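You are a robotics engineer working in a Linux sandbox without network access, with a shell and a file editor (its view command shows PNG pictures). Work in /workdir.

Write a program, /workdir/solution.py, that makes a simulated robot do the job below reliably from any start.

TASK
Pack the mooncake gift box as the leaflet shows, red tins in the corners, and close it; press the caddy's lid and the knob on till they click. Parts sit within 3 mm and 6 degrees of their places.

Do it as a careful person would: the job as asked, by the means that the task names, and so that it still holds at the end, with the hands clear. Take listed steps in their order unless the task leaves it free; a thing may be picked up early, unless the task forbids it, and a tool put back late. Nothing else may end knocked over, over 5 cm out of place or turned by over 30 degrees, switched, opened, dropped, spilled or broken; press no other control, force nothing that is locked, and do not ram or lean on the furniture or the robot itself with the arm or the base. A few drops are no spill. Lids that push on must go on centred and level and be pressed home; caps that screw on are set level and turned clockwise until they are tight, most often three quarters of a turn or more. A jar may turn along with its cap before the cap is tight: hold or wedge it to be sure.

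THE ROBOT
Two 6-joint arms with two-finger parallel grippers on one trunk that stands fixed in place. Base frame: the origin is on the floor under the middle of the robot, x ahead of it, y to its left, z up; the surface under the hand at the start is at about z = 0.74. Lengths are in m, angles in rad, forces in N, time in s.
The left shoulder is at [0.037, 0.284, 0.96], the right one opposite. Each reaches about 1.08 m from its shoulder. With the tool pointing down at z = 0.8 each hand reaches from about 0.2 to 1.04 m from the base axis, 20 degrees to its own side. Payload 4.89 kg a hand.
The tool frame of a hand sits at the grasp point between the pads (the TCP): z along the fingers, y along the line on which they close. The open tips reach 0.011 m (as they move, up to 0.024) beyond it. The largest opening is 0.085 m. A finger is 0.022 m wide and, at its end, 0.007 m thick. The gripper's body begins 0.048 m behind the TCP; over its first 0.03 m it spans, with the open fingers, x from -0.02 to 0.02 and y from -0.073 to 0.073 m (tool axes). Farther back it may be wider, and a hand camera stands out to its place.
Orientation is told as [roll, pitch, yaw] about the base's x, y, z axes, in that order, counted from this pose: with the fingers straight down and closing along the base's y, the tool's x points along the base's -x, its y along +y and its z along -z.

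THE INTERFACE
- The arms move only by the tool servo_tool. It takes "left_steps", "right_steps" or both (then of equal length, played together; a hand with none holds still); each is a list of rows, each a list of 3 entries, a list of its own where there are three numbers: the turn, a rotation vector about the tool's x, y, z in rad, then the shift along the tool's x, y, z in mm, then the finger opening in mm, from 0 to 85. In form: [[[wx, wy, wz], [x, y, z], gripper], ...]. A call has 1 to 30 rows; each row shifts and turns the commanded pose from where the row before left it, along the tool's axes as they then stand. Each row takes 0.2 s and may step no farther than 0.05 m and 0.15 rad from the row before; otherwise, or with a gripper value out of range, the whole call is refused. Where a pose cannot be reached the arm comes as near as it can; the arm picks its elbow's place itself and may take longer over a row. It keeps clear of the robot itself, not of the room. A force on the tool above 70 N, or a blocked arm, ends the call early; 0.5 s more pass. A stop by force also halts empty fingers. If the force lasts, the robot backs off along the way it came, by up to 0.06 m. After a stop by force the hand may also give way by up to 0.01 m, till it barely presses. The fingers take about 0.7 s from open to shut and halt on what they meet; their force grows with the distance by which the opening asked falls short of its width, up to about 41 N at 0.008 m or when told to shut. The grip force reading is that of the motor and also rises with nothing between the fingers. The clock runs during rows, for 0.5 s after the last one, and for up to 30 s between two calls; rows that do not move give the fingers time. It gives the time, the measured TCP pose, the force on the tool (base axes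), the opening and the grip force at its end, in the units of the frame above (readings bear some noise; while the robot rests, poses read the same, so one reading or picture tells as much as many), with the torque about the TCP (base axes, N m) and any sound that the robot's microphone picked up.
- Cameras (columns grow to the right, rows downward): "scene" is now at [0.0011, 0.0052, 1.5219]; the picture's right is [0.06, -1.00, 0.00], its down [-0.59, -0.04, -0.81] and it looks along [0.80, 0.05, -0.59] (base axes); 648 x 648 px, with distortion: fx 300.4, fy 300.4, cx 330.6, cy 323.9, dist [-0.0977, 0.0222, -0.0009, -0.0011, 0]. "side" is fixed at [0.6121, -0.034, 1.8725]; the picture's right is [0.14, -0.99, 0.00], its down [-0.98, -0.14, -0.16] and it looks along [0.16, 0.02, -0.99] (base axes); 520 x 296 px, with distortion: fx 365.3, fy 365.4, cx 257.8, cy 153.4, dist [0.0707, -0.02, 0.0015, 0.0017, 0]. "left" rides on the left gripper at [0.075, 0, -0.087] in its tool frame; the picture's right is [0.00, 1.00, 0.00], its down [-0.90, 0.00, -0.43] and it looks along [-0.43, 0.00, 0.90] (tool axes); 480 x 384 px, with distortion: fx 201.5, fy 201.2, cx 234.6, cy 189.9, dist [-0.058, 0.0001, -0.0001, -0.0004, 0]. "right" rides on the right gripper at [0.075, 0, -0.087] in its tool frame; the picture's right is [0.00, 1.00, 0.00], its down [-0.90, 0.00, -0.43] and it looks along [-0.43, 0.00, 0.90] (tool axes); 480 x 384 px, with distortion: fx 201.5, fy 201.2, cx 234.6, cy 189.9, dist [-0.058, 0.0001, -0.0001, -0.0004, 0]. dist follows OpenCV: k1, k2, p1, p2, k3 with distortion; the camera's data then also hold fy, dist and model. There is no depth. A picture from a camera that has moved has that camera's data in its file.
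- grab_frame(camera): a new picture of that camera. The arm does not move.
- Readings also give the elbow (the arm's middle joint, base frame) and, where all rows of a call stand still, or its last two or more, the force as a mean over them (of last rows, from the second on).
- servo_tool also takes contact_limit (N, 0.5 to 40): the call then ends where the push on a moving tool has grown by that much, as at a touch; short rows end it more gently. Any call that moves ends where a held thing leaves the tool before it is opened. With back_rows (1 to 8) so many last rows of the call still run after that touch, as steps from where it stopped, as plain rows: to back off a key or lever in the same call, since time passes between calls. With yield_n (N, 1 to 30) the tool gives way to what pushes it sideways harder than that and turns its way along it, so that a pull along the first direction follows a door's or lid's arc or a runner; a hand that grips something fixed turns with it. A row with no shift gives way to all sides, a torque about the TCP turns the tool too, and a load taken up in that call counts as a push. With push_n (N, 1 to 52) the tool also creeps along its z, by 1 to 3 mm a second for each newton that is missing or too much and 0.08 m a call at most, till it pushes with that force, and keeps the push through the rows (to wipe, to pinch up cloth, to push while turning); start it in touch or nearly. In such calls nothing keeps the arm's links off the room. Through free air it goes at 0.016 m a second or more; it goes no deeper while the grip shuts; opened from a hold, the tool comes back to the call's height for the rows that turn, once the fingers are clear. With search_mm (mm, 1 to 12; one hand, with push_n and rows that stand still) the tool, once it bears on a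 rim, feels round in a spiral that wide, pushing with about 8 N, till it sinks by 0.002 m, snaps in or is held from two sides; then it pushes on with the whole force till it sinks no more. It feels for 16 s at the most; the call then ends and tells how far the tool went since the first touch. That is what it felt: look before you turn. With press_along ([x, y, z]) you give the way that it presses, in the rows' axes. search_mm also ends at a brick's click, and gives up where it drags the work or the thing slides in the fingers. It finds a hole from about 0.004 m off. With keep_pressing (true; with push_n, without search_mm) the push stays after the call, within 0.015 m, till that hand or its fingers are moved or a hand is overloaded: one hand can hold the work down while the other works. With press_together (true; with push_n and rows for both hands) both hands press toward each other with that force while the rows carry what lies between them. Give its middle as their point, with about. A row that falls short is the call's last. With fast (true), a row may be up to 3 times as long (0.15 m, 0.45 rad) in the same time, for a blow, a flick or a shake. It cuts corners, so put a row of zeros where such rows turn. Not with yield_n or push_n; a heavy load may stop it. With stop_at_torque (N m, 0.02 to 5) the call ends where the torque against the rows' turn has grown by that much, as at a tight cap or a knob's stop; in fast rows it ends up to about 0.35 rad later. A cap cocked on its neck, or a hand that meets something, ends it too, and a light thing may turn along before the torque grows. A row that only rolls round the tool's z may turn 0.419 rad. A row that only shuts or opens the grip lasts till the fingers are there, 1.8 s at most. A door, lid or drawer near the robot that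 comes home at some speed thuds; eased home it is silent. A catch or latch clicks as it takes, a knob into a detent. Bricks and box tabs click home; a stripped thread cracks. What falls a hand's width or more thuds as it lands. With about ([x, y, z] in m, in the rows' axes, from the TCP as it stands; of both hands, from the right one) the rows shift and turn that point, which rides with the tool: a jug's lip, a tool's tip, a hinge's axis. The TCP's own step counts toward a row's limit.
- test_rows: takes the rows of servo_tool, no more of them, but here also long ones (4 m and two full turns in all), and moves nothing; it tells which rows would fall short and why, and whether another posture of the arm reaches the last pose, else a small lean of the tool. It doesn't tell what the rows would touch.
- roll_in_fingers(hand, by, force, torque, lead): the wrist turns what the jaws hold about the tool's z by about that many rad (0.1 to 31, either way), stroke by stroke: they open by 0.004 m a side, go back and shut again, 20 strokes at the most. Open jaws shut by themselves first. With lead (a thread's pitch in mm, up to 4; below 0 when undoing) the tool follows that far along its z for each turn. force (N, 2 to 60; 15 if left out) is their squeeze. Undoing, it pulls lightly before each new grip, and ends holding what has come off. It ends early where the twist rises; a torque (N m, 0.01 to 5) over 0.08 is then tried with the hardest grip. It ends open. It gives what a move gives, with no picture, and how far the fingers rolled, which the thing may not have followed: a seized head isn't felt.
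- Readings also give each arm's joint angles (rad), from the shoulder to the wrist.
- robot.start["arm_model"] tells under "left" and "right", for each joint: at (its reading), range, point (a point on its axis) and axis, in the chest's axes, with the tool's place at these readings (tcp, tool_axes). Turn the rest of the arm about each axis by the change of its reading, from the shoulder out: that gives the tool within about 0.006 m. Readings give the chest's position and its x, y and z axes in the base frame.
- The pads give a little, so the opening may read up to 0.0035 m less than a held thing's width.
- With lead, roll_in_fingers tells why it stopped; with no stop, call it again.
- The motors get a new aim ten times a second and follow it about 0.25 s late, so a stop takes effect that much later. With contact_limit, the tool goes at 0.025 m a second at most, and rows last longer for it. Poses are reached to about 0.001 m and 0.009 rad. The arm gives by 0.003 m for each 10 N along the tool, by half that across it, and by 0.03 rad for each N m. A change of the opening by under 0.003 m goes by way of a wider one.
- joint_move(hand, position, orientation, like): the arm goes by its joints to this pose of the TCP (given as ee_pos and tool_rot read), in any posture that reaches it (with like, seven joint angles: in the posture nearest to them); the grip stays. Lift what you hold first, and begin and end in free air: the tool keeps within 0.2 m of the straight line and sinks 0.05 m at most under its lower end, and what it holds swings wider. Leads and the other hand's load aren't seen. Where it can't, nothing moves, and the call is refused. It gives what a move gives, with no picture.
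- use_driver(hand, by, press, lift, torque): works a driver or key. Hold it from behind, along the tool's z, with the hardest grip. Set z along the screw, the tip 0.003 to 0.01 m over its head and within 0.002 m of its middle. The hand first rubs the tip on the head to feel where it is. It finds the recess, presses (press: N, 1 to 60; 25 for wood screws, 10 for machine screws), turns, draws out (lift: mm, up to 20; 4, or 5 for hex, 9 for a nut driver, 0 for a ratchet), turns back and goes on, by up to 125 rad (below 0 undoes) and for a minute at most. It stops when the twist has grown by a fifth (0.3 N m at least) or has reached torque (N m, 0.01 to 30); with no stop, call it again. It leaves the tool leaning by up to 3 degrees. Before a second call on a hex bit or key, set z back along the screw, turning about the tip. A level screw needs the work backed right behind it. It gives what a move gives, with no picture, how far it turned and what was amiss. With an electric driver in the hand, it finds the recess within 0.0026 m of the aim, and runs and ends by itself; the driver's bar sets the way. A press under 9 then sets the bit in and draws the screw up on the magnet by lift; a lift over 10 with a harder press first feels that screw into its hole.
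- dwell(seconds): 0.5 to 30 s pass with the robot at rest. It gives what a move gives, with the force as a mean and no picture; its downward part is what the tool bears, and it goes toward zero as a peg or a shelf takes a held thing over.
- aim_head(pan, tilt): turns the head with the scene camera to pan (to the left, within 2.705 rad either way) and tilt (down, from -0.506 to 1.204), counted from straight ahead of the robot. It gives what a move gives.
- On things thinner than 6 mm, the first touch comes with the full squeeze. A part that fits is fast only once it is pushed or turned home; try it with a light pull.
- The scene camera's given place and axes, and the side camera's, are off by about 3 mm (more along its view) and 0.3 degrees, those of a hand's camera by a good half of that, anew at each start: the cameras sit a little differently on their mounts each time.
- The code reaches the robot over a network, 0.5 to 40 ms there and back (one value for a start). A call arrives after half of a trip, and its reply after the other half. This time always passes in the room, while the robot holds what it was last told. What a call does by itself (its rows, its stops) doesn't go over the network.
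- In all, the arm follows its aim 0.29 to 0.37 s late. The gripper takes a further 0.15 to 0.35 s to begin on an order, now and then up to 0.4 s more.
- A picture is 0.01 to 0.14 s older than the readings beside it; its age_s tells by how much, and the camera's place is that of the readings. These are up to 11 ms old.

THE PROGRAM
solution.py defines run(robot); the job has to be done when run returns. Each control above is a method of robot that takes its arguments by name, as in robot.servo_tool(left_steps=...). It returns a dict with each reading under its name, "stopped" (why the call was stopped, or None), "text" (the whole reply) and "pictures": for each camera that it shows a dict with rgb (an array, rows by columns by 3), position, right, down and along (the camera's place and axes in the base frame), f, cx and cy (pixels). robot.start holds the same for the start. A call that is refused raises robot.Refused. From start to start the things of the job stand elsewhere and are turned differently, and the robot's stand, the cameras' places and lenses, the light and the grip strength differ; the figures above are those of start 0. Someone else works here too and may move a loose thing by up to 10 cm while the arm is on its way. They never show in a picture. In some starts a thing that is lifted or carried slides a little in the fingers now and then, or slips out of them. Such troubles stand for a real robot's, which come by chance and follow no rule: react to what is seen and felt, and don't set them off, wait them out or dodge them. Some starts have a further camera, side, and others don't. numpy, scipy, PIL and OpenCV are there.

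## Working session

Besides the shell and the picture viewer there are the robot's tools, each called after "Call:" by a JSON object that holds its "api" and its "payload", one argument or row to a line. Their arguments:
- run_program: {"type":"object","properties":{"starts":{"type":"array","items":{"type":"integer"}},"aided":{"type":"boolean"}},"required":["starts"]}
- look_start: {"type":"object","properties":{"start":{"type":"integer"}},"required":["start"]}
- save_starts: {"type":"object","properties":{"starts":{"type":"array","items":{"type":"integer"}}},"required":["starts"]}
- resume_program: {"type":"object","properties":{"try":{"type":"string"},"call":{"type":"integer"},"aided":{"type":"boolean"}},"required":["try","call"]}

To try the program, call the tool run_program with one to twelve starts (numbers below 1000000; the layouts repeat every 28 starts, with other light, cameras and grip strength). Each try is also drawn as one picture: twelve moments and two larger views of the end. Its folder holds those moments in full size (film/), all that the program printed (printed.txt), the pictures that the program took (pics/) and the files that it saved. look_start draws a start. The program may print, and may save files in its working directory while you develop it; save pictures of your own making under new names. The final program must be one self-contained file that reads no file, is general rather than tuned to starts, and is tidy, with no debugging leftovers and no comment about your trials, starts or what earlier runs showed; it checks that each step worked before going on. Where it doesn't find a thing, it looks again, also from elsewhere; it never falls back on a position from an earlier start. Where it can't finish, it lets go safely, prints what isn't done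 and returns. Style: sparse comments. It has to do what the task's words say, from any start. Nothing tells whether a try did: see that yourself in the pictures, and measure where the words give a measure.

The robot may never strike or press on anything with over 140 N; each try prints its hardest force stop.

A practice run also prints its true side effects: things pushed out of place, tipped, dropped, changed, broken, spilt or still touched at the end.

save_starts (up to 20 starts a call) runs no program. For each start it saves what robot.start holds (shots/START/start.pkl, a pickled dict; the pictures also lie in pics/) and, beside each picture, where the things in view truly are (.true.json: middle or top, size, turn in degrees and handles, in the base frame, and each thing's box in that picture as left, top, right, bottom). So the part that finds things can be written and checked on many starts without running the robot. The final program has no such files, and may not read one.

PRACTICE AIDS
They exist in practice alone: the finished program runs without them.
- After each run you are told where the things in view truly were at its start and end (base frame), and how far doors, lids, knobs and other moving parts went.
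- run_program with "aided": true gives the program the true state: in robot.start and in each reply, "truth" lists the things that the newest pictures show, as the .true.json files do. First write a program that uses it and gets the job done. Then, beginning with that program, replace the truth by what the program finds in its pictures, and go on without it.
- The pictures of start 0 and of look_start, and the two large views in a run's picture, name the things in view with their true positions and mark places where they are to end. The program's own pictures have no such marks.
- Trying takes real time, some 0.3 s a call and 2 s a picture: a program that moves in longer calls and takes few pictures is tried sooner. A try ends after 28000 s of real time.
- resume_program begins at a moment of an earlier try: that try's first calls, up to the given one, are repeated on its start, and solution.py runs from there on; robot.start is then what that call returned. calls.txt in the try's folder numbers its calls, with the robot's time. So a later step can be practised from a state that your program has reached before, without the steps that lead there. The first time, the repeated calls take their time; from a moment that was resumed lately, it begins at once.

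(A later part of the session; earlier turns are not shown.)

```bash
cd /workdir; cat src/b_world.py; cat dev/log.py dev/lib.py dev/mk.sh
```

```text
# ---------------------------------------------------------------- finding things

# The footprint is a rectangle (half) grown by a radius; the patch is a radius and a height that show the colour.
Kind = namedtuple("Kind", "count colour outline half radius height patch")
KINDS = {
    "lid": Kind(1, "red", lid_outline, (LID_HALF, LID_HALF), 0.0, 0.0525, (0.07, LID_TOP)),
    "box": Kind(1, "red", box_outline, (0.1, 0.1), 0.0, 0.051, (None, BOX_RIM)),
    "red": Kind(4, "red", tin_outline("red"), (0, 0), 0.025, 0.044, (0.015, 0.022)),
    "blue": Kind(4, "blue", tin_outline("blue"), (0, 0), 0.025, 0.044, (0.015, 0.022)),
    "card": Kind(4, "gold", card_outline, CARD[:2], 0.0, 0.028, (None, 0.014)),
    "caddy": Kind(1, "gold", caddy_outline, (0, 0), 0.0245, 0.040, (0.013, 0.040)),
    "tea": Kind(0, "green", turned("green", TEA), (0, 0), 0.025, 0.044, (0.015, 0.022)),
    "cap": Kind(1, "green", turned("green", CAP), (0, 0), 0.025, 0.012, (0.017, 0.006)),
    "rack": Kind(0, None, None, (0.045, 0.075), 0.0, 0.02, None),
    "knob": Kind(1, "gold", turned("brass", KNOB), (0, 0), 0.011, 0.021, (0.006, 0.014)),
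}
SYMMETRY = {"lid": np.pi / 2, "box": np.pi / 2, "card": np.pi}
GRID = 0.003


def outside(kind, local):
    """Signed distance of points from a kind's footprint."""
    over = np.abs(local[..., :2]) - KINDS[kind].half
    return np.linalg.norm(np.maximum(over, 0), axis=-1) + np.minimum(over.max(-1), 0) - KINDS[kind].radius


def pattern(kind, yaw):
    """What a kind looks like from above: positive on its colour, negative beside it."""
    size = int((np.hypot(*KINDS[kind].half) + KINDS[kind].radius + 0.02) / GRID)
    cells = np.moveaxis(np.mgrid[-size:size + 1, -size:size + 1], 0, -1) * GRID
    d = outside(kind, cells @ turn(yaw * Z)[:2, :2])
    if kind == "box":
        plus, minus = abs(d + 0.006) < 0.004, (abs(d + 0.02) < 0.005) | (abs(d - 0.012) < 0.003)
    else:
        plus, minus = d < (-0.006 if kind == "caddy" else 0.002), abs(d - 0.012) < 0.005
    return (plus / plus.sum() - minus / minus.sum()).astype(np.float32)


def seeds(view, kind, taken):
    """Poses on the table at which the picture looks most like this kind."""
    spec = KINDS[kind]
    foot = TABLE + (RACK_FLOOR if kind == "card" else 0.0)
    xs = np.arange(0.5, 1.22, GRID)
    ys = view.eye.p[1] + np.arange(-0.45, 0.45, GRID)
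    cells = np.stack(np.meshgrid(xs, ys, [foot + spec.patch[1]], indexing="ij"), -1)[:, :, 0]
    if kind in ("box", "card"):
        image = np.clip(view.rgb @ np.float32([8, -16, 8]) if kind == "box" else 2 * view.maps["gold"], 0, 1)
    else:
        image = view.masks[spec.colour]
    ground = sample(cv2.GaussianBlur((image * (view.free > taken)).astype(np.float32), (0, 0), 0.8), view.project(cells))
    yaws = np.arange(0, SYMMETRY.get(kind, 0.01), 0.05 if kind == "card" else 0.09)
    scores = np.array([cv2.filter2D(ground, -1, pattern(kind, yaw), borderType=cv2.BORDER_CONSTANT) for yaw in yaws])
    best = scores.max(0)
    peaks = np.argwhere((best == cv2.dilate(best, np.ones((11, 11)))) & (best > 0.12))
    peaks = sorted(peaks.tolist(), key=lambda ij: -best[tuple(ij)])[:spec.count + 5]
    return [Pose.flat([xs[i], ys[j], foot], yaws[scores[:, i, j].argmax()]) for i, j in peaks]


def patch(kind):
    radius, z = KINDS[kind].patch
    if kind == "box":
        return square(0.088, z, np.linspace(-0.07, 0.07, 12))[0]
    if kind == "card":
        return np.outer(np.linspace(-0.084, 0.084, 30), X) + z * Z
    return circle(radius, z)[0]


def shows(view, kind, pose):
    """Share of a kind's patch that has the right colour at this pose."""
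    share = view.share(KINDS[kind].colour, pose.at(patch(kind)))
    return 1 - share if kind == "box" else share


def slid_to_ends(view, pose):
    """Slides a divider along itself to where its colour ends on both sides."""
    slides = np.arange(-0.03, 0.0301, 0.002)
    places = np.outer([1, -1], CARD[0] + np.array([-0.007, -0.003, 0.003, 0.007]))
    points = pose.at((slides[:, None, None] + places)[..., None] * X + CARD[2] / 2 * Z)
    gold = sample(view.maps["gold"], view.project(points)) @ [1, 1, -1, -1] * view.sees(points).all(-1)
    return pose @ Pose.flat(slides[np.argmax(gold.sum(1) - abs(slides))] * X)


def locate(view, kind, guess):
    """Fits a standing thing near the guess; None unless the picture bears it out."""
    ways = SLIDE_TURN if kind in SYMMETRY else SLIDE
    if kind == "card":
        guess = slid_to_ends(view, fit([view], card_outline, guess, ways, (5, 3)).pose)
    found = fit([view], KINDS[kind].outline, guess, ways)
    if found.support > 0.6 and found.seen > 0.45 and shows(view, kind, found.pose) > 0.55:
        return found


def notches(view, pose):
    """How much darker a divider's top edge is where slots would open."""
    places = np.outer([1, -1], PITCH / 2 + np.array([-0.011, -0.008, -0.0008, 0.0008, 0.008, 0.011]))
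    points = pose.at(places[..., None] * X + CARD[2] * Z)
    light = sample(view.rgb[..., 0], view.project(points))[view.sees(points).all(1)]
    return [1 - row[2:4].mean() / row[[0, 1, 4, 5]].mean() for row in light]


def corners(kind, pose, base=0.0):
    spec = KINDS[kind]
    ring = circle(1.0, 0.0, 12)[0]
    ring = spec.radius * ring + np.sign(ring) * [*spec.half, 0]
    return pose.at(np.vstack([ring + base * Z, ring + spec.height * Z]))


class Thing:
    def __init__(self, kind, pose):
        self.kind, self.pose = kind, pose
        self.view = None

    def distance(self, points):
        return outside(self.kind, self.pose.local(points))

    @property
    def top(self):
        return self.pose.p[2] + KINDS[self.kind].height


class Table:
    """The things that stand loose on the table."""

    def __init__(self):
        self.things = []
        self.counts = {kind: spec.count for kind, spec in KINDS.items()}

    def all(self, *kinds):
        return [thing for thing in self.things if thing.kind in kinds]

    def add(self, thing):
        self.things.append(thing)
        self.counts[thing.kind] += 1

    def remove(self, thing):
        self.things.remove(thing)
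        self.counts[thing.kind] -= 1

    def missing(self):
        return [kind for kind, count in self.counts.items() if len(self.all(kind)) < count]

    def covered(self, view, but=None):
        covers = [view.cover(corners(t.kind, t.pose)) for t in self.things if t is not but and t.kind != "rack"]
        return np.max(covers + [0 * view.free], axis=0)

    def recognise(self, views):
        """Fills in the missing things with the candidates that the views agree on best."""
        for kind in self.missing():
            found = []
            for view in views:
                for guess in seeds(view, kind, self.covered(view)):
                    if shows(view, kind, guess) > 0.3 and all(apart(guess.p, pose.p) > 0.006 for pose in found):
                        found += [sighting.pose for sighting in [locate(view, kind, guess)] if sighting]
            scores = []
            for pose in found:
                sightings = [(view, locate(view, kind, pose)) for view in views if view.sees(pose.p)]
                scores.append(sum((s.support - 0.5) * s.seen / (1 + (apart(s.pose.p, pose.p) / 0.005) ** 2)
                                  for view, s in sightings if s))
            room = 0.02 if kind == "card" else 0.7 * (KINDS[kind].radius + min(KINDS[kind].half))
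            for pose in (found[k] for k in np.argsort(scores)[::-1]):
                if kind in self.missing() and all(t.distance(pose.p) > room for t in self.things if t.kind != "rack"):
                    self.things.append(Thing(kind, pose))

    def update(self, view, wanted, packed):
        """Measures the things nearby anew, and forgets those that are not where they were."""
        view = view.without([corners(thing.kind, thing.pose, BOX_RIM - BOX_FLOOR) for thing in packed if thing.kind != "card"])
        for thing in list(self.things):
            if thing.kind == "rack" or (apart(view.eye.p, thing.pose.p) > 0.25 and thing is not wanted):
                continue
            found = locate(view, thing.kind, thing.pose)
            if found and (found.support > 0.75 or thing is wanted):
                thing.pose, thing.view = found.pose, view
            elif thing is wanted or (not found and self.gone(view, thing)):
                self.things.remove(thing)
        self.recognise([view])

    def gone(self, view, thing):
        points = thing.pose.at(patch(thing.kind))
        glare = apart(view.eye.p, thing.pose.p) < 0.4 * (view.eye.p[2] - thing.top)
        if glare or not view.sees(points).all() or sample(self.covered(view, thing), view.project(points)[None]).any():
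            return False
        return shows(view, thing.kind, thing.pose) < 0.15


# ======== development logging (not part of the final program)
import pickle as _pk, builtins as _b, time as _time
np.set_printoptions(suppress=True, linewidth=200, precision=4)
_LOG = open('log.txt', 'w'); _N = [0]; _T = [0.0]
def log(*a):
    _b.print('%6.1f' % _T[0], *a, file=_LOG, flush=True)
def print(*a):
    log('PRINT', *a); _b.print(*a)
def _mm(v): return np.round(np.asarray(v) * 1000, 1).tolist()
def _wrap(cls, name, after=None, before=None):
    old = getattr(cls, name)
    def new(self, *a, **k):
        pre = before(self, *a, **k) if before else None
        r = old(self, *a, **k)
        if after: after(self, r, pre, *a, **k)
        return r
    setattr(cls, name, new)
def _played(arm, r, pre, rows, **k):
    _T[0] = arm.reply['time_s']
    heard = [l for l in arm.reply['text'].splitlines() if l.startswith('heard')]
    if (r and 'as much as was asked' not in r) or heard: log('  !!', arm.hand, r and r[:160], heard, 'at', _mm(arm.pose.p), 'w', arm.width)
_wrap(Arm, 'play', _played)
def _snapped(arm, v, pre):
    _N[0] += 1; v.n = _N[0]
    pic = dict(v.picture); pic['rgb'] = cv2.imencode('.png', pic['rgb'])[1]
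    d = {k: x for k, x in arm.reply.items() if k.startswith(arm.hand)}
    _pk.dump({**d, 'pictures': {arm.hand: pic}, 'lens': tuple(arm.lens), 'grey': arm.grey, 'things': [(t.kind, *t.pose) for t in _P[0].table.things], 'packed': [(t.kind, *t.pose) for t in _P[0].contents()], 'load': _P[0].load and (_P[0].load.kind, *_P[0].load.held)}, open('v%03d.pkl' % _N[0], 'wb'))
_wrap(Arm, 'snap', _snapped)
_P = []
_wrap(Packer, '__init__', lambda s, *a: _P.append(s))
_wrap(Arm, 'feel', lambda a, r, pre, by, limit, **k: log('   feel', limit, 'asked', _mm(by[2]), 'went', _mm(a.pose.p - pre), r, 'F', a.force.tolist(), 'T', a.reply[a.hand + '_ft_torque']), lambda a, *x, **k: a.pose.p)
_wrap(Arm, 'grip', lambda a, r, pre, o: log('   grip', _mm(o), '->', _mm(r), a.reply[a.hand + '_grip_force']))
def _meas(s, f, pre, view):
    d = pre.inverse() @ (view.tool.inverse() @ f.pose)
    log('   inhand v%03d' % view.n, s.load.kind, 'd', _mm(d.p), 'rot', _mm(rotvec(d.R)), 'sup %.2f seen %.2f' % (f.support, f.seen), 'w', _mm(s.load.arm.width))
_wrap(Packer, 'measure_load', _meas, lambda s, v: s.load.held)
def _upd(t, r, pre, view, wanted, packed):
    old, p0 = pre
    if wanted is not None:
        log('   see v%03d' % view.n, wanted.kind, _mm(wanted.pose.p[:2]), 'd', _mm((wanted.pose.p - p0.p)[:2]), 'dyaw', _mm(wanted.pose.yaw - p0.yaw), '' if wanted in t.things else 'LOST')
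    for x in old:
        if x not in t.things: log('   GONE v%03d' % view.n, x.kind, _mm(x.pose.p[:2]))
    for x in t.things:
        if x not in old: log('   NEW v%03d' % view.n, x.kind, _mm(x.pose.p[:2]), round(x.pose.yaw, 2))
_wrap(Table, 'update', _upd, lambda t, v, w, p: (list(t.things), w and w.pose))
_wrap(Packer, 'survey', lambda s, *a: log('survey to v%03d' % _N[0], [(t.kind, *np.round(t.pose.p[:2], 2).tolist()) for t in s.table.things]))
_wrap(Packer, 'pick', None, lambda s, t, p: log(' pick', t.kind, p.arm.hand, 'tilt %.1f cost %.2f' % (p.grip.angles[1], p.cost), 'grip', _mm(p.grip.p)))
_wrap(Packer, 'lower', lambda s, r, pre, seat, *a: log('   lower left', _mm(r), 'off', _mm(seat.local(s.load.pose.p)[:2]), 'rot', _mm(rotvec(seat.R.T @ s.load.pose.R))) if s.load else None)
_wrap(Packer, 'persist', None, lambda s, step, *a: log('STEP', step.__name__, [x for x in a if isinstance(x, str)]))
_wrap(Packer, 'sort_dividers', lambda s, r, pre: log('   order', [round(c.pose.p[0], 3) for c in r], [c.view and np.round(notches(c.view, c.pose), 2).tolist() for c in r]))
import sys, pickle, glob, os, json
os.environ['OMP_NUM_THREADS']='1'
import numpy as np
np.set_printoptions(suppress=True, linewidth=200, precision=4)
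_src = ''.join(open(f).read() for f in sorted(glob.glob('/workdir/src/*.py')))
exec(compile(_src, 'sol', 'exec'))
def load(path, lens=None, grey=None):
    d = pickle.load(open(path,'rb')); cam = list(d['pictures'])[0]; pic = d['pictures'][cam]
    if pic['rgb'].ndim < 3: pic['rgb'] = cv2.imdecode(pic['rgb'], 1)
    r,p,y = d[cam+'_tool_rot']; T = Pose.tool(d[cam+'_ee_pos'], y, -p, r)
    if lens is None: lens = Pose(*d['lens']) if 'lens' in d else T.inverse() @ eye_of(pic)
    if grey is None: grey = d['grey'] if 'grey' in d else grey_of(pic)
    v = View(pic, T, lens, d.get(cam+'_width', 0.085), grey); v.d = d; v.cam = cam; v.name = os.path.basename(path)[:-4]; v.path = path
    return v
def draw(v, items, scale=2, crop=None, free=False):
    im = v.picture['rgb'][..., ::-1].copy()
    if free: im[v.free == 0] = im[v.free == 0]//2 + np.array([60,0,60],np.uint8)
    im = cv2.resize(im, None, fx=scale, fy=scale, interpolation=cv2.INTER_CUBIC)
    for outline, pose in items:
        if isinstance(outline, str): outline = KINDS[outline].outline
        for colour, P, T, I in outline(pose.local(v.eye.p)):
            if len(P):
                for u in v.project(pose.at(P)):
                    cv2.circle(im, tuple(np.round(((u+0.5)*scale-0.5)*8).astype(int)), 8, (255,255,0), -1, cv2.LINE_AA, 3)
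    if crop: im = im[int(crop[1]*scale):int(crop[3]*scale), int(crop[0]*scale):int(crop[2]*scale)]
    return im
def sheet(ims, cols, out='/workdir/pics/m.png'):
    H = max(i.shape[0] for i in ims); W = max(i.shape[1] for i in ims)
    ims = [cv2.copyMakeBorder(i,0,H-i.shape[0],0,W-i.shape[1],cv2.BORDER_CONSTANT) for i in ims]
    while len(ims) % cols: ims.append(np.zeros_like(ims[0]))
    cv2.imwrite(out, np.vstack([np.hstack(ims[i:i+cols]) for i in range(0,len(ims),cols)]))
def around(v, p, r):
    u = v.project(np.array(p)); return (max(0,int(u[0]-r)), max(0,int(u[1]-r)), int(u[0]+r), int(u[1]+r))
cd /workdir; cat src/*.py dev/log.py > solution.py; python -m py_compile solution.py; date
```

```bash
cd /workdir; ls runs | tail; for s in 0 1; do echo "=== $s"; cat runs/011_start$s/log.txt | cut -c1-220; done
```

```text
010_start30
010_start32
010_start34
010_start35
010_start37
010_start5
011_start0
011_start1
011_start2
011_start4
=== 0
   0.0 STEP calibrate []
  26.5 survey to v008 [('lid', 0.88, 0.4), ('box', 0.88, 0.13), ('red', 0.88, -0.09), ('red', 0.98, -0.22), ('red', 0.74, -0.04), ('red', 0.66, 0.11), ('blue', 0.87, -0.18), ('blue', 0.97, -0.07), ('blue', 0.86, -0.33), 
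  73.6 STEP calibrate []
 101.4 STEP insert_divider []
 110.5    order [np.float64(0.716), np.float64(0.681), np.float64(0.788), np.float64(0.753)] [[0.3499999940395355, 0.4099999964237213], [0.28999999165534973, 0.3700000047683716], [0.03999999910593033, 0.05999999865889549
 110.5  pick card left tilt -0.0 cost 0.75 grip [-57.0, 0.0, 40.0]
 118.8    see v022 card [717.0, -192.9] d [1.0, -0.7] dyaw -4.5 
 123.7    feel 4 asked -68.7 went [-0.1, -0.2, -68.5] False F [0.2, 0.0, -0.1] T [-0.03, 0.03, 0.0]
 126.5    grip -6.0 -> 2.4 34.9
 129.4    inhand v023 card d [-0.2, 0.5, 0.0] rot [0.0, 0.0, 5.8] sup 1.00 seen 0.21 w 2.4
 133.2    inhand v024 card d [0.0, -0.1, 0.0] rot [0.0, -0.0, -0.9] sup 1.00 seen 0.21 w 2.4
 133.2    see v024 box [875.9, 129.5] d [0.2, -0.1] dyaw 1.4 
 140.7    feel 5 asked -40.0 went [0.1, 0.0, -7.2] True F [0.2, -0.3, 1.2] T [0.01, 0.02, -0.02]
 140.7    lower left 28.5 off [-0.6, -0.4] rot [-3.0, -2.0, -2.9]
 144.4    inhand v025 card d [-0.5, -0.2, 0.0] rot [0.0, 0.0, -1.7] sup 1.00 seen 0.21 w 2.4
 153.9    feel 5 asked -40.0 went [-0.2, 0.0, -35.7] True F [0.6, 0.7, 1.3] T [0.04, -0.16, 0.01]
 153.9    lower left 0.8 off [0.8, 0.1] rot [4.9, -16.0, 0.5]
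 155.1    grip 18.0 -> 18.0 0.0
 158.2    see v026 box [878.0, 129.5] d [1.5, 0.9] dyaw 3.8 
 158.2 STEP insert_divider []
 165.6    order [np.float64(0.681), np.float64(0.753), np.float64(0.788)] [[0.27000001072883606, 0.3400000035762787], [-0.019999999552965164, 0.05000000074505806], [-0.09000000357627869, 0.05999999865889549]]
 165.6  pick card left tilt -0.0 cost 0.74 grip [-57.0, 0.0, 40.0]
 173.8    see v028 card [681.5, -198.6] d [0.7, 0.6] dyaw -0.7 
 178.7    feel 4 asked -68.8 went [1.2, -0.2, -68.5] False F [0.0, -0.5, 0.5] T [0.01, 0.02, 0.02]
 183.0    grip -6.0 -> 2.5 34.7
 185.8    inhand v029 card d [0.3, -0.3, 0.0] rot [0.0, -0.0, 0.6] sup 1.00 seen 0.21 w 2.5
 189.7    inhand v030 card d [-0.0, 0.0, -0.0] rot [-0.0, 0.0, 0.6] sup 1.00 seen 0.21 w 2.5
 189.7    see v030 box [878.3, 129.4] d [0.3, -0.2] dyaw 0.2 
 194.3    feel 5 asked -40.0 went [0.6, -0.6, -8.7] True F [0.1, 0.5, -0.4] T [0.02, 0.03, 0.0]
 194.3    lower left 27.2 off [0.3, -0.3] rot [2.0, 1.0, 2.6]
 198.2    inhand v031 card d [-0.0, 0.1, -0.0] rot [-0.0, 0.0, 1.1] sup 1.00 seen 0.21 w 2.5
 205.9    feel 5 asked -40.0 went [0.6, -0.8, -31.3] True F [-0.3, -0.1, 1.6] T [0.03, -0.2, 0.01]
 205.9    lower left 4.9 off [1.4, 0.1] rot [2.0, -16.0, 5.6]
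 210.2    inhand v032 card d [2.1, 1.2, -0.0] rot [0.1, 0.0, 13.9] sup 1.00 seen 0.18 w 2.5
 217.2    feel 5 asked -40.0 went [0.0, 0.2, -2.0] True F [-0.5, 0.1, 0.2] T [0.01, 0.01, 0.0]
 217.2    lower left 33.8 off [-0.1, 0.6] rot [2.1, 3.0, -0.5]
 220.9    inhand v033 card d [0.0, -0.7, 0.0] rot [0.0, -0.0, -8.2] sup 1.00 seen 0.18 w 2.5
 228.6    feel 5 asked -40.0 went [0.1, -0.3, -30.9] True F [-1.1, -0.1, 1.1] T [-0.03, -0.22, -0.01]
 228.6    lower left 4.8 off [0.3, -0.5] rot [2.0, -14.0, 2.4]
 232.9    inhand v034 card d [0.1, 0.4, 0.0] rot [-0.0, 0.0, 5.0] sup 1.00 seen 0.18 w 2.5
 239.2    feel 5 asked -40.0 went [0.7, 0.0, -31.0] True F [-0.7, -0.1, 1.6] T [0.02, -0.22, -0.03]
 239.2    lower left 4.8 off [1.3, 0.2] rot [1.8, -18.0, -1.6]
 243.5    inhand v035 card d [-0.1, 0.2, 0.0] rot [0.0, 0.0, 1.7] sup 1.00 seen 0.18 w 2.5
 243.5 PRINT Trying again: the divider doesn't go in.
 254.6    feel 4 asked -54.0 went [0.1, -0.2, -48.2] True F [0.0, -1.1, 0.3] T [-0.04, -0.02, 0.0]
 254.6    lower left 2.2 off [0.2, 0.2] rot [3.1, 1.0, -3.2]
 256.4    grip 18.0 -> 18.0 0.2
 265.7    order [np.float64(0.789), np.float64(0.681), np.float64(0.753)] [[0.0, 0.03999999910593033], None, [-0.009999999776482582, -0.05000000074505806]]
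 265.7  pick card left tilt 0.4 cost 0.91 grip [-62.3, 0.0, 42.4]
 274.1    see v037 card [787.9, -179.6] d [-0.6, -0.7] dyaw 1.5 
 279.1    feel 4 asked -69.8 went [0.5, -0.5, -71.4] False F [-0.6, 0.3, -1.0] T [-0.01, -0.02, -0.03]
 283.4    grip -6.0 -> 2.3 34.6
 286.2    inhand v038 card d [-0.0, 0.1, 0.0] rot [0.0, -0.0, -3.0] sup 0.85 seen 0.18 w 2.3
 290.1    inhand v039 card d [0.1, -0.4, -0.0] rot [-0.0, 0.0, -3.3] sup 1.00 seen 0.21 w 2.3
 290.1    see v039 box [875.9, 129.1] d [0.3, -0.1] dyaw 1.1 
 297.5    feel 5 asked -40.0 went [-0.2, 0.0, -7.2] True F [0.8, 0.1, 0.7] T [-0.01, 0.01, 0.01]
 297.5    lower left 28.9 off [-1.1, -1.0] rot [-0.0, 4.0, -0.7]
 301.2    inhand v040 card d [0.1, -0.2, -0.0] rot [-0.0, 0.0, -2.2] sup 1.00 seen 0.21 w 2.3
 305.7    feel 5 asked -40.0 went [-1.1, 0.7, -7.1] True F [-0.4, -1.0, -0.1] T [0.0, 0.02, -0.02]
 305.7    lower left 28.7 off [-1.4, 0.5] rot [0.9, -3.0, -3.6]
 309.4    inhand v041 card d [-0.1, 0.3, 0.0] rot [-0.0, -0.0, 3.0] sup 1.00 seen 0.21 w 2.3
 315.4    feel 5 asked -40.0 went [0.3, 0.0, -7.0] True F [1.6, 0.0, 1.2] T [0.0, 0.04, 0.0]
 315.4    lower left 28.9 off [0.6, -0.2] rot [-0.0, -3.0, -1.0]
 319.1    inhand v042 card d [0.0, -0.4, -0.0] rot [-0.0, 0.0, -5.2] sup 1.00 seen 0.18 w 2.3
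 325.6    feel 5 asked -40.0 went [0.4, 0.3, -33.0] True F [0.1, -0.9, 0.1] T [-0.01, -0.01, 0.01]
 325.6    lower left 2.7 off [0.9, 0.6] rot [-0.0, -6.0, -3.2]
 326.8    grip 18.0 -> 18.2 0.2
 329.9    see v043 box [875.9, 130.8] d [0.2, 1.5] dyaw 3.4 
 329.9 STEP insert_divider []
 329.9  pick card left tilt -0.0 cost 0.80 grip [-57.0, 0.0, 40.0]
 333.7    see v044 card [679.9, -205.1] d [-1.6, -6.5] dyaw 6.7 
 333.7 PRINT Trying again: no room for the fingers at the divider.
 333.7  pick card left tilt 0.4 cost 1.16 grip [-62.3, 0.0, 42.4]
 336.1    see v045 card [680.5, -208.5] d [0.6, -3.3] dyaw -3.9 
 336.1 PRINT Trying again: no room for the fingers at the divider.
 336.1 PRINT Trying again: can't reach the divider and its place with one arm.
 336.1 PRINT Trying again: can't reach the divider and its place with one arm.
 340.9 PRINT Not done: insert divider 3, insert divider 4, pack red tin 1, pack red tin 2, pack red tin 3, pack red tin 4, pack blue tin 1, pack blue tin 2, pack blue tin 3, pack blue tin 4, close the caddy, pack the cad
=== 1
   0.0 STEP calibrate []
  27.0 survey to v008 [('lid', 0.88, 0.33), ('box', 0.83, 0.04), ('red', 0.98, 0.01), ('red', 0.96, -0.12), ('red', 0.8, -0.32), ('red', 0.93, -0.29), ('blue', 0.89, -0.21), ('blue', 1.03, -0.25), ('blue', 0.98, -0.38), 
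  75.0 STEP calibrate []
 102.3 STEP insert_divider []
 106.6    order [np.float64(0.691), np.float64(0.656), np.float64(0.762), np.float64(0.727)] [[0.4699999988079071, 0.4099999964237213], [0.4399999976158142, 0.41999998688697815], [0.05000000074505806, 0.12999999523162842
 106.6  pick card left tilt -0.0 cost 0.62 grip [-57.0, 0.0, 40.0]
 114.8    see v022 card [690.7, -165.5] d [-0.1, -0.5] dyaw -4.0 
 119.7    feel 4 asked -68.0 went [1.4, -1.4, -67.5] False F [0.6, 0.3, -0.7] T [0.0, -0.01, -0.03]
 125.2    grip -6.0 -> 2.4 29.6
 128.1    inhand v023 card d [-0.2, -2.5, 0.0] rot [0.0, 0.0, -25.0] sup 1.00 seen 0.18 w 2.4
 132.4    inhand v024 card d [-0.0, -0.8, 0.0] rot [0.0, -0.1, -10.8] sup 1.00 seen 0.18 w 2.4
 132.4    see v024 box [830.0, 49.6] d [0.0, -0.0] dyaw -0.5 
 138.7    feel 5 asked -40.0 went [-0.4, 0.9, -7.7] True F [0.3, -0.2, -0.6] T [-0.02, -0.01, -0.03]
 138.7    lower left 28.6 off [0.3, 0.9] rot [2.2, -9.0, -0.5]
 142.4    inhand v025 card d [0.2, 0.3, -0.0] rot [-0.0, -0.0, 3.7] sup 1.00 seen 0.18 w 2.4
 150.3    feel 5 asked -40.0 went [-0.7, -0.1, -31.1] True F [1.1, -0.7, 1.4] T [0.02, -0.15, 0.04]
 150.3    lower left 5.0 off [0.1, -0.1] rot [4.3, -12.0, 3.3]
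 154.6    inhand v026 card d [1.7, 0.3, -0.0] rot [0.0, -0.0, 3.3] sup 1.00 seen 0.17 w 2.4
 164.0    feel 5 asked -40.0 went [-0.1, -0.9, -31.3] True F [-0.4, 0.5, 0.3] T [0.01, -0.16, 0.04]
 164.0    lower left 5.0 off [0.6, -0.8] rot [2.1, -8.1, -1.4]
 168.3    inhand v027 card d [0.0, -0.3, 0.0] rot [-0.0, -0.0, -3.3] sup 1.00 seen 0.17 w 2.4
 177.5    feel 5 asked -40.0 went [-0.2, 0.2, -31.3] True F [1.4, 0.0, 0.7] T [-0.01, -0.02, 0.0]
 177.5    lower left 4.7 off [-0.1, 0.6] rot [2.3, -14.1, 4.3]
 181.8    inhand v028 card d [-0.0, -0.1, 0.0] rot [-0.0, -0.0, -1.7] sup 1.00 seen 0.17 w 2.4
 191.1    feel 5 asked -40.0 went [-0.4, -0.8, -31.5] True F [-0.1, -0.1, 0.6] T [0.0, -0.04, -0.03]
 191.1    lower left 4.7 off [0.2, -0.6] rot [2.3, -12.1, 6.6]
 195.4    inhand v029 card d [0.2, 0.2, -0.0] rot [0.0, 0.0, 2.3] sup 1.00 seen 0.17 w 2.4
 195.4 PRINT Trying again: the divider doesn't go in.
 207.2    feel 4 asked -54.0 went [0.2, -0.7, -47.7] True F [1.4, 0.8, 0.4] T [-0.03, -0.01, 0.02]
 207.2    lower left 2.1 off [0.3, 0.3] rot [-1.0, -1.1, -1.5]
 209.0    grip 18.0 -> 17.8 0.1
 218.4    order [np.float64(0.654), np.float64(0.692), np.float64(0.725), np.float64(0.76)] [[0.3400000035762787, 0.3499999940395355], [0.44999998807907104, 0.10000000149011612], [0.03999999910593033, -0.0500000007450580
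 218.4  pick card left tilt -0.0 cost 0.79 grip [-57.0, 0.0, 40.0]
 226.7    see v031 card [654.5, -156.3] d [0.5, -0.0] dyaw 2.7 
 231.7    feel 4 asked -68.6 went [0.2, -1.4, -68.2] False F [-0.1, -0.2, 0.0] T [0.0, -0.01, 0.01]
 237.4    grip -6.0 -> 2.4 29.3
 240.0   !! left stopped in row 3 (left hand): the held thing left the tool; the commanded pose is now the measured one [] at [667.8, -101.6, 853.8] w 0.0
 240.0 PRINT Trying again: the divider slipped out of the fingers.
 266.4 survey to v039 [('lid', 0.88, 0.33), ('box', 0.82, 0.05), ('red', 0.98, 0.01), ('red', 0.96, -0.12), ('red', 0.8, -0.32), ('red', 0.93, -0.28), ('blue', 0.9, -0.2), ('blue', 1.03, -0.25), ('blue', 0.98, -0.38), ('
 301.0 survey to v047 [('lid', 0.88, 0.33), ('box', 0.82, 0.05), ('red', 0.98, 0.01), ('red', 0.96, -0.12), ('red', 0.8, -0.32), ('red', 0.93, -0.28), ('blue', 0.9, -0.2), ('blue', 1.03, -0.25), ('blue', 0.98, -0.38), ('
 337.6 survey to v055 [('lid', 0.88, 0.33), ('box', 0.82, 0.05), ('red', 0.98, 0.01), ('red', 0.96, -0.12), ('red', 0.8, -0.32), ('red', 0.93, -0.28), ('blue', 0.9, -0.2), ('blue', 1.03, -0.25), ('blue', 0.98, -0.38), ('
 337.6 PRINT Trying again: can't find the divider.
 372.2 survey to v063 [('lid', 0.88, 0.33), ('box', 0.82, 0.05), ('red', 0.98, 0.01), ('red', 0.96, -0.12), ('red', 0.8, -0.32), ('red', 0.93, -0.28), ('blue', 0.9, -0.2), ('blue', 1.03, -0.25), ('blue', 0.98, -0.38), ('
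 408.4 survey to v071 [('lid', 0.88, 0.33), ('box', 0.82, 0.05), ('red', 0.98, 0.01), ('red', 0.96, -0.12), ('red', 0.8, -0.32), ('red', 0.93, -0.28), ('blue', 0.9, -0.2), ('blue', 1.03, -0.25), ('blue', 0.98, -0.38), ('
 443.1 survey to v079 [('lid', 0.88, 0.33), ('box', 0.82, 0.05), ('red', 0.98, 0.01), ('red', 0.96, -0.12), ('red', 0.8, -0.32), ('red', 0.93, -0.28), ('blue', 0.9, -0.2), ('blue', 1.03, -0.25), ('blue', 0.98, -0.38), ('
 443.1 PRINT Trying again: can't find the divider.
 451.7 PRINT Not done: insert divider 1, insert divider 2, insert divider 3, insert divider 4, pack red tin 1, pack red tin 2, pack red tin 3, pack red tin 4, pack blue tin 1, pack blue tin 2, pack blue tin 3, pack blue 
```

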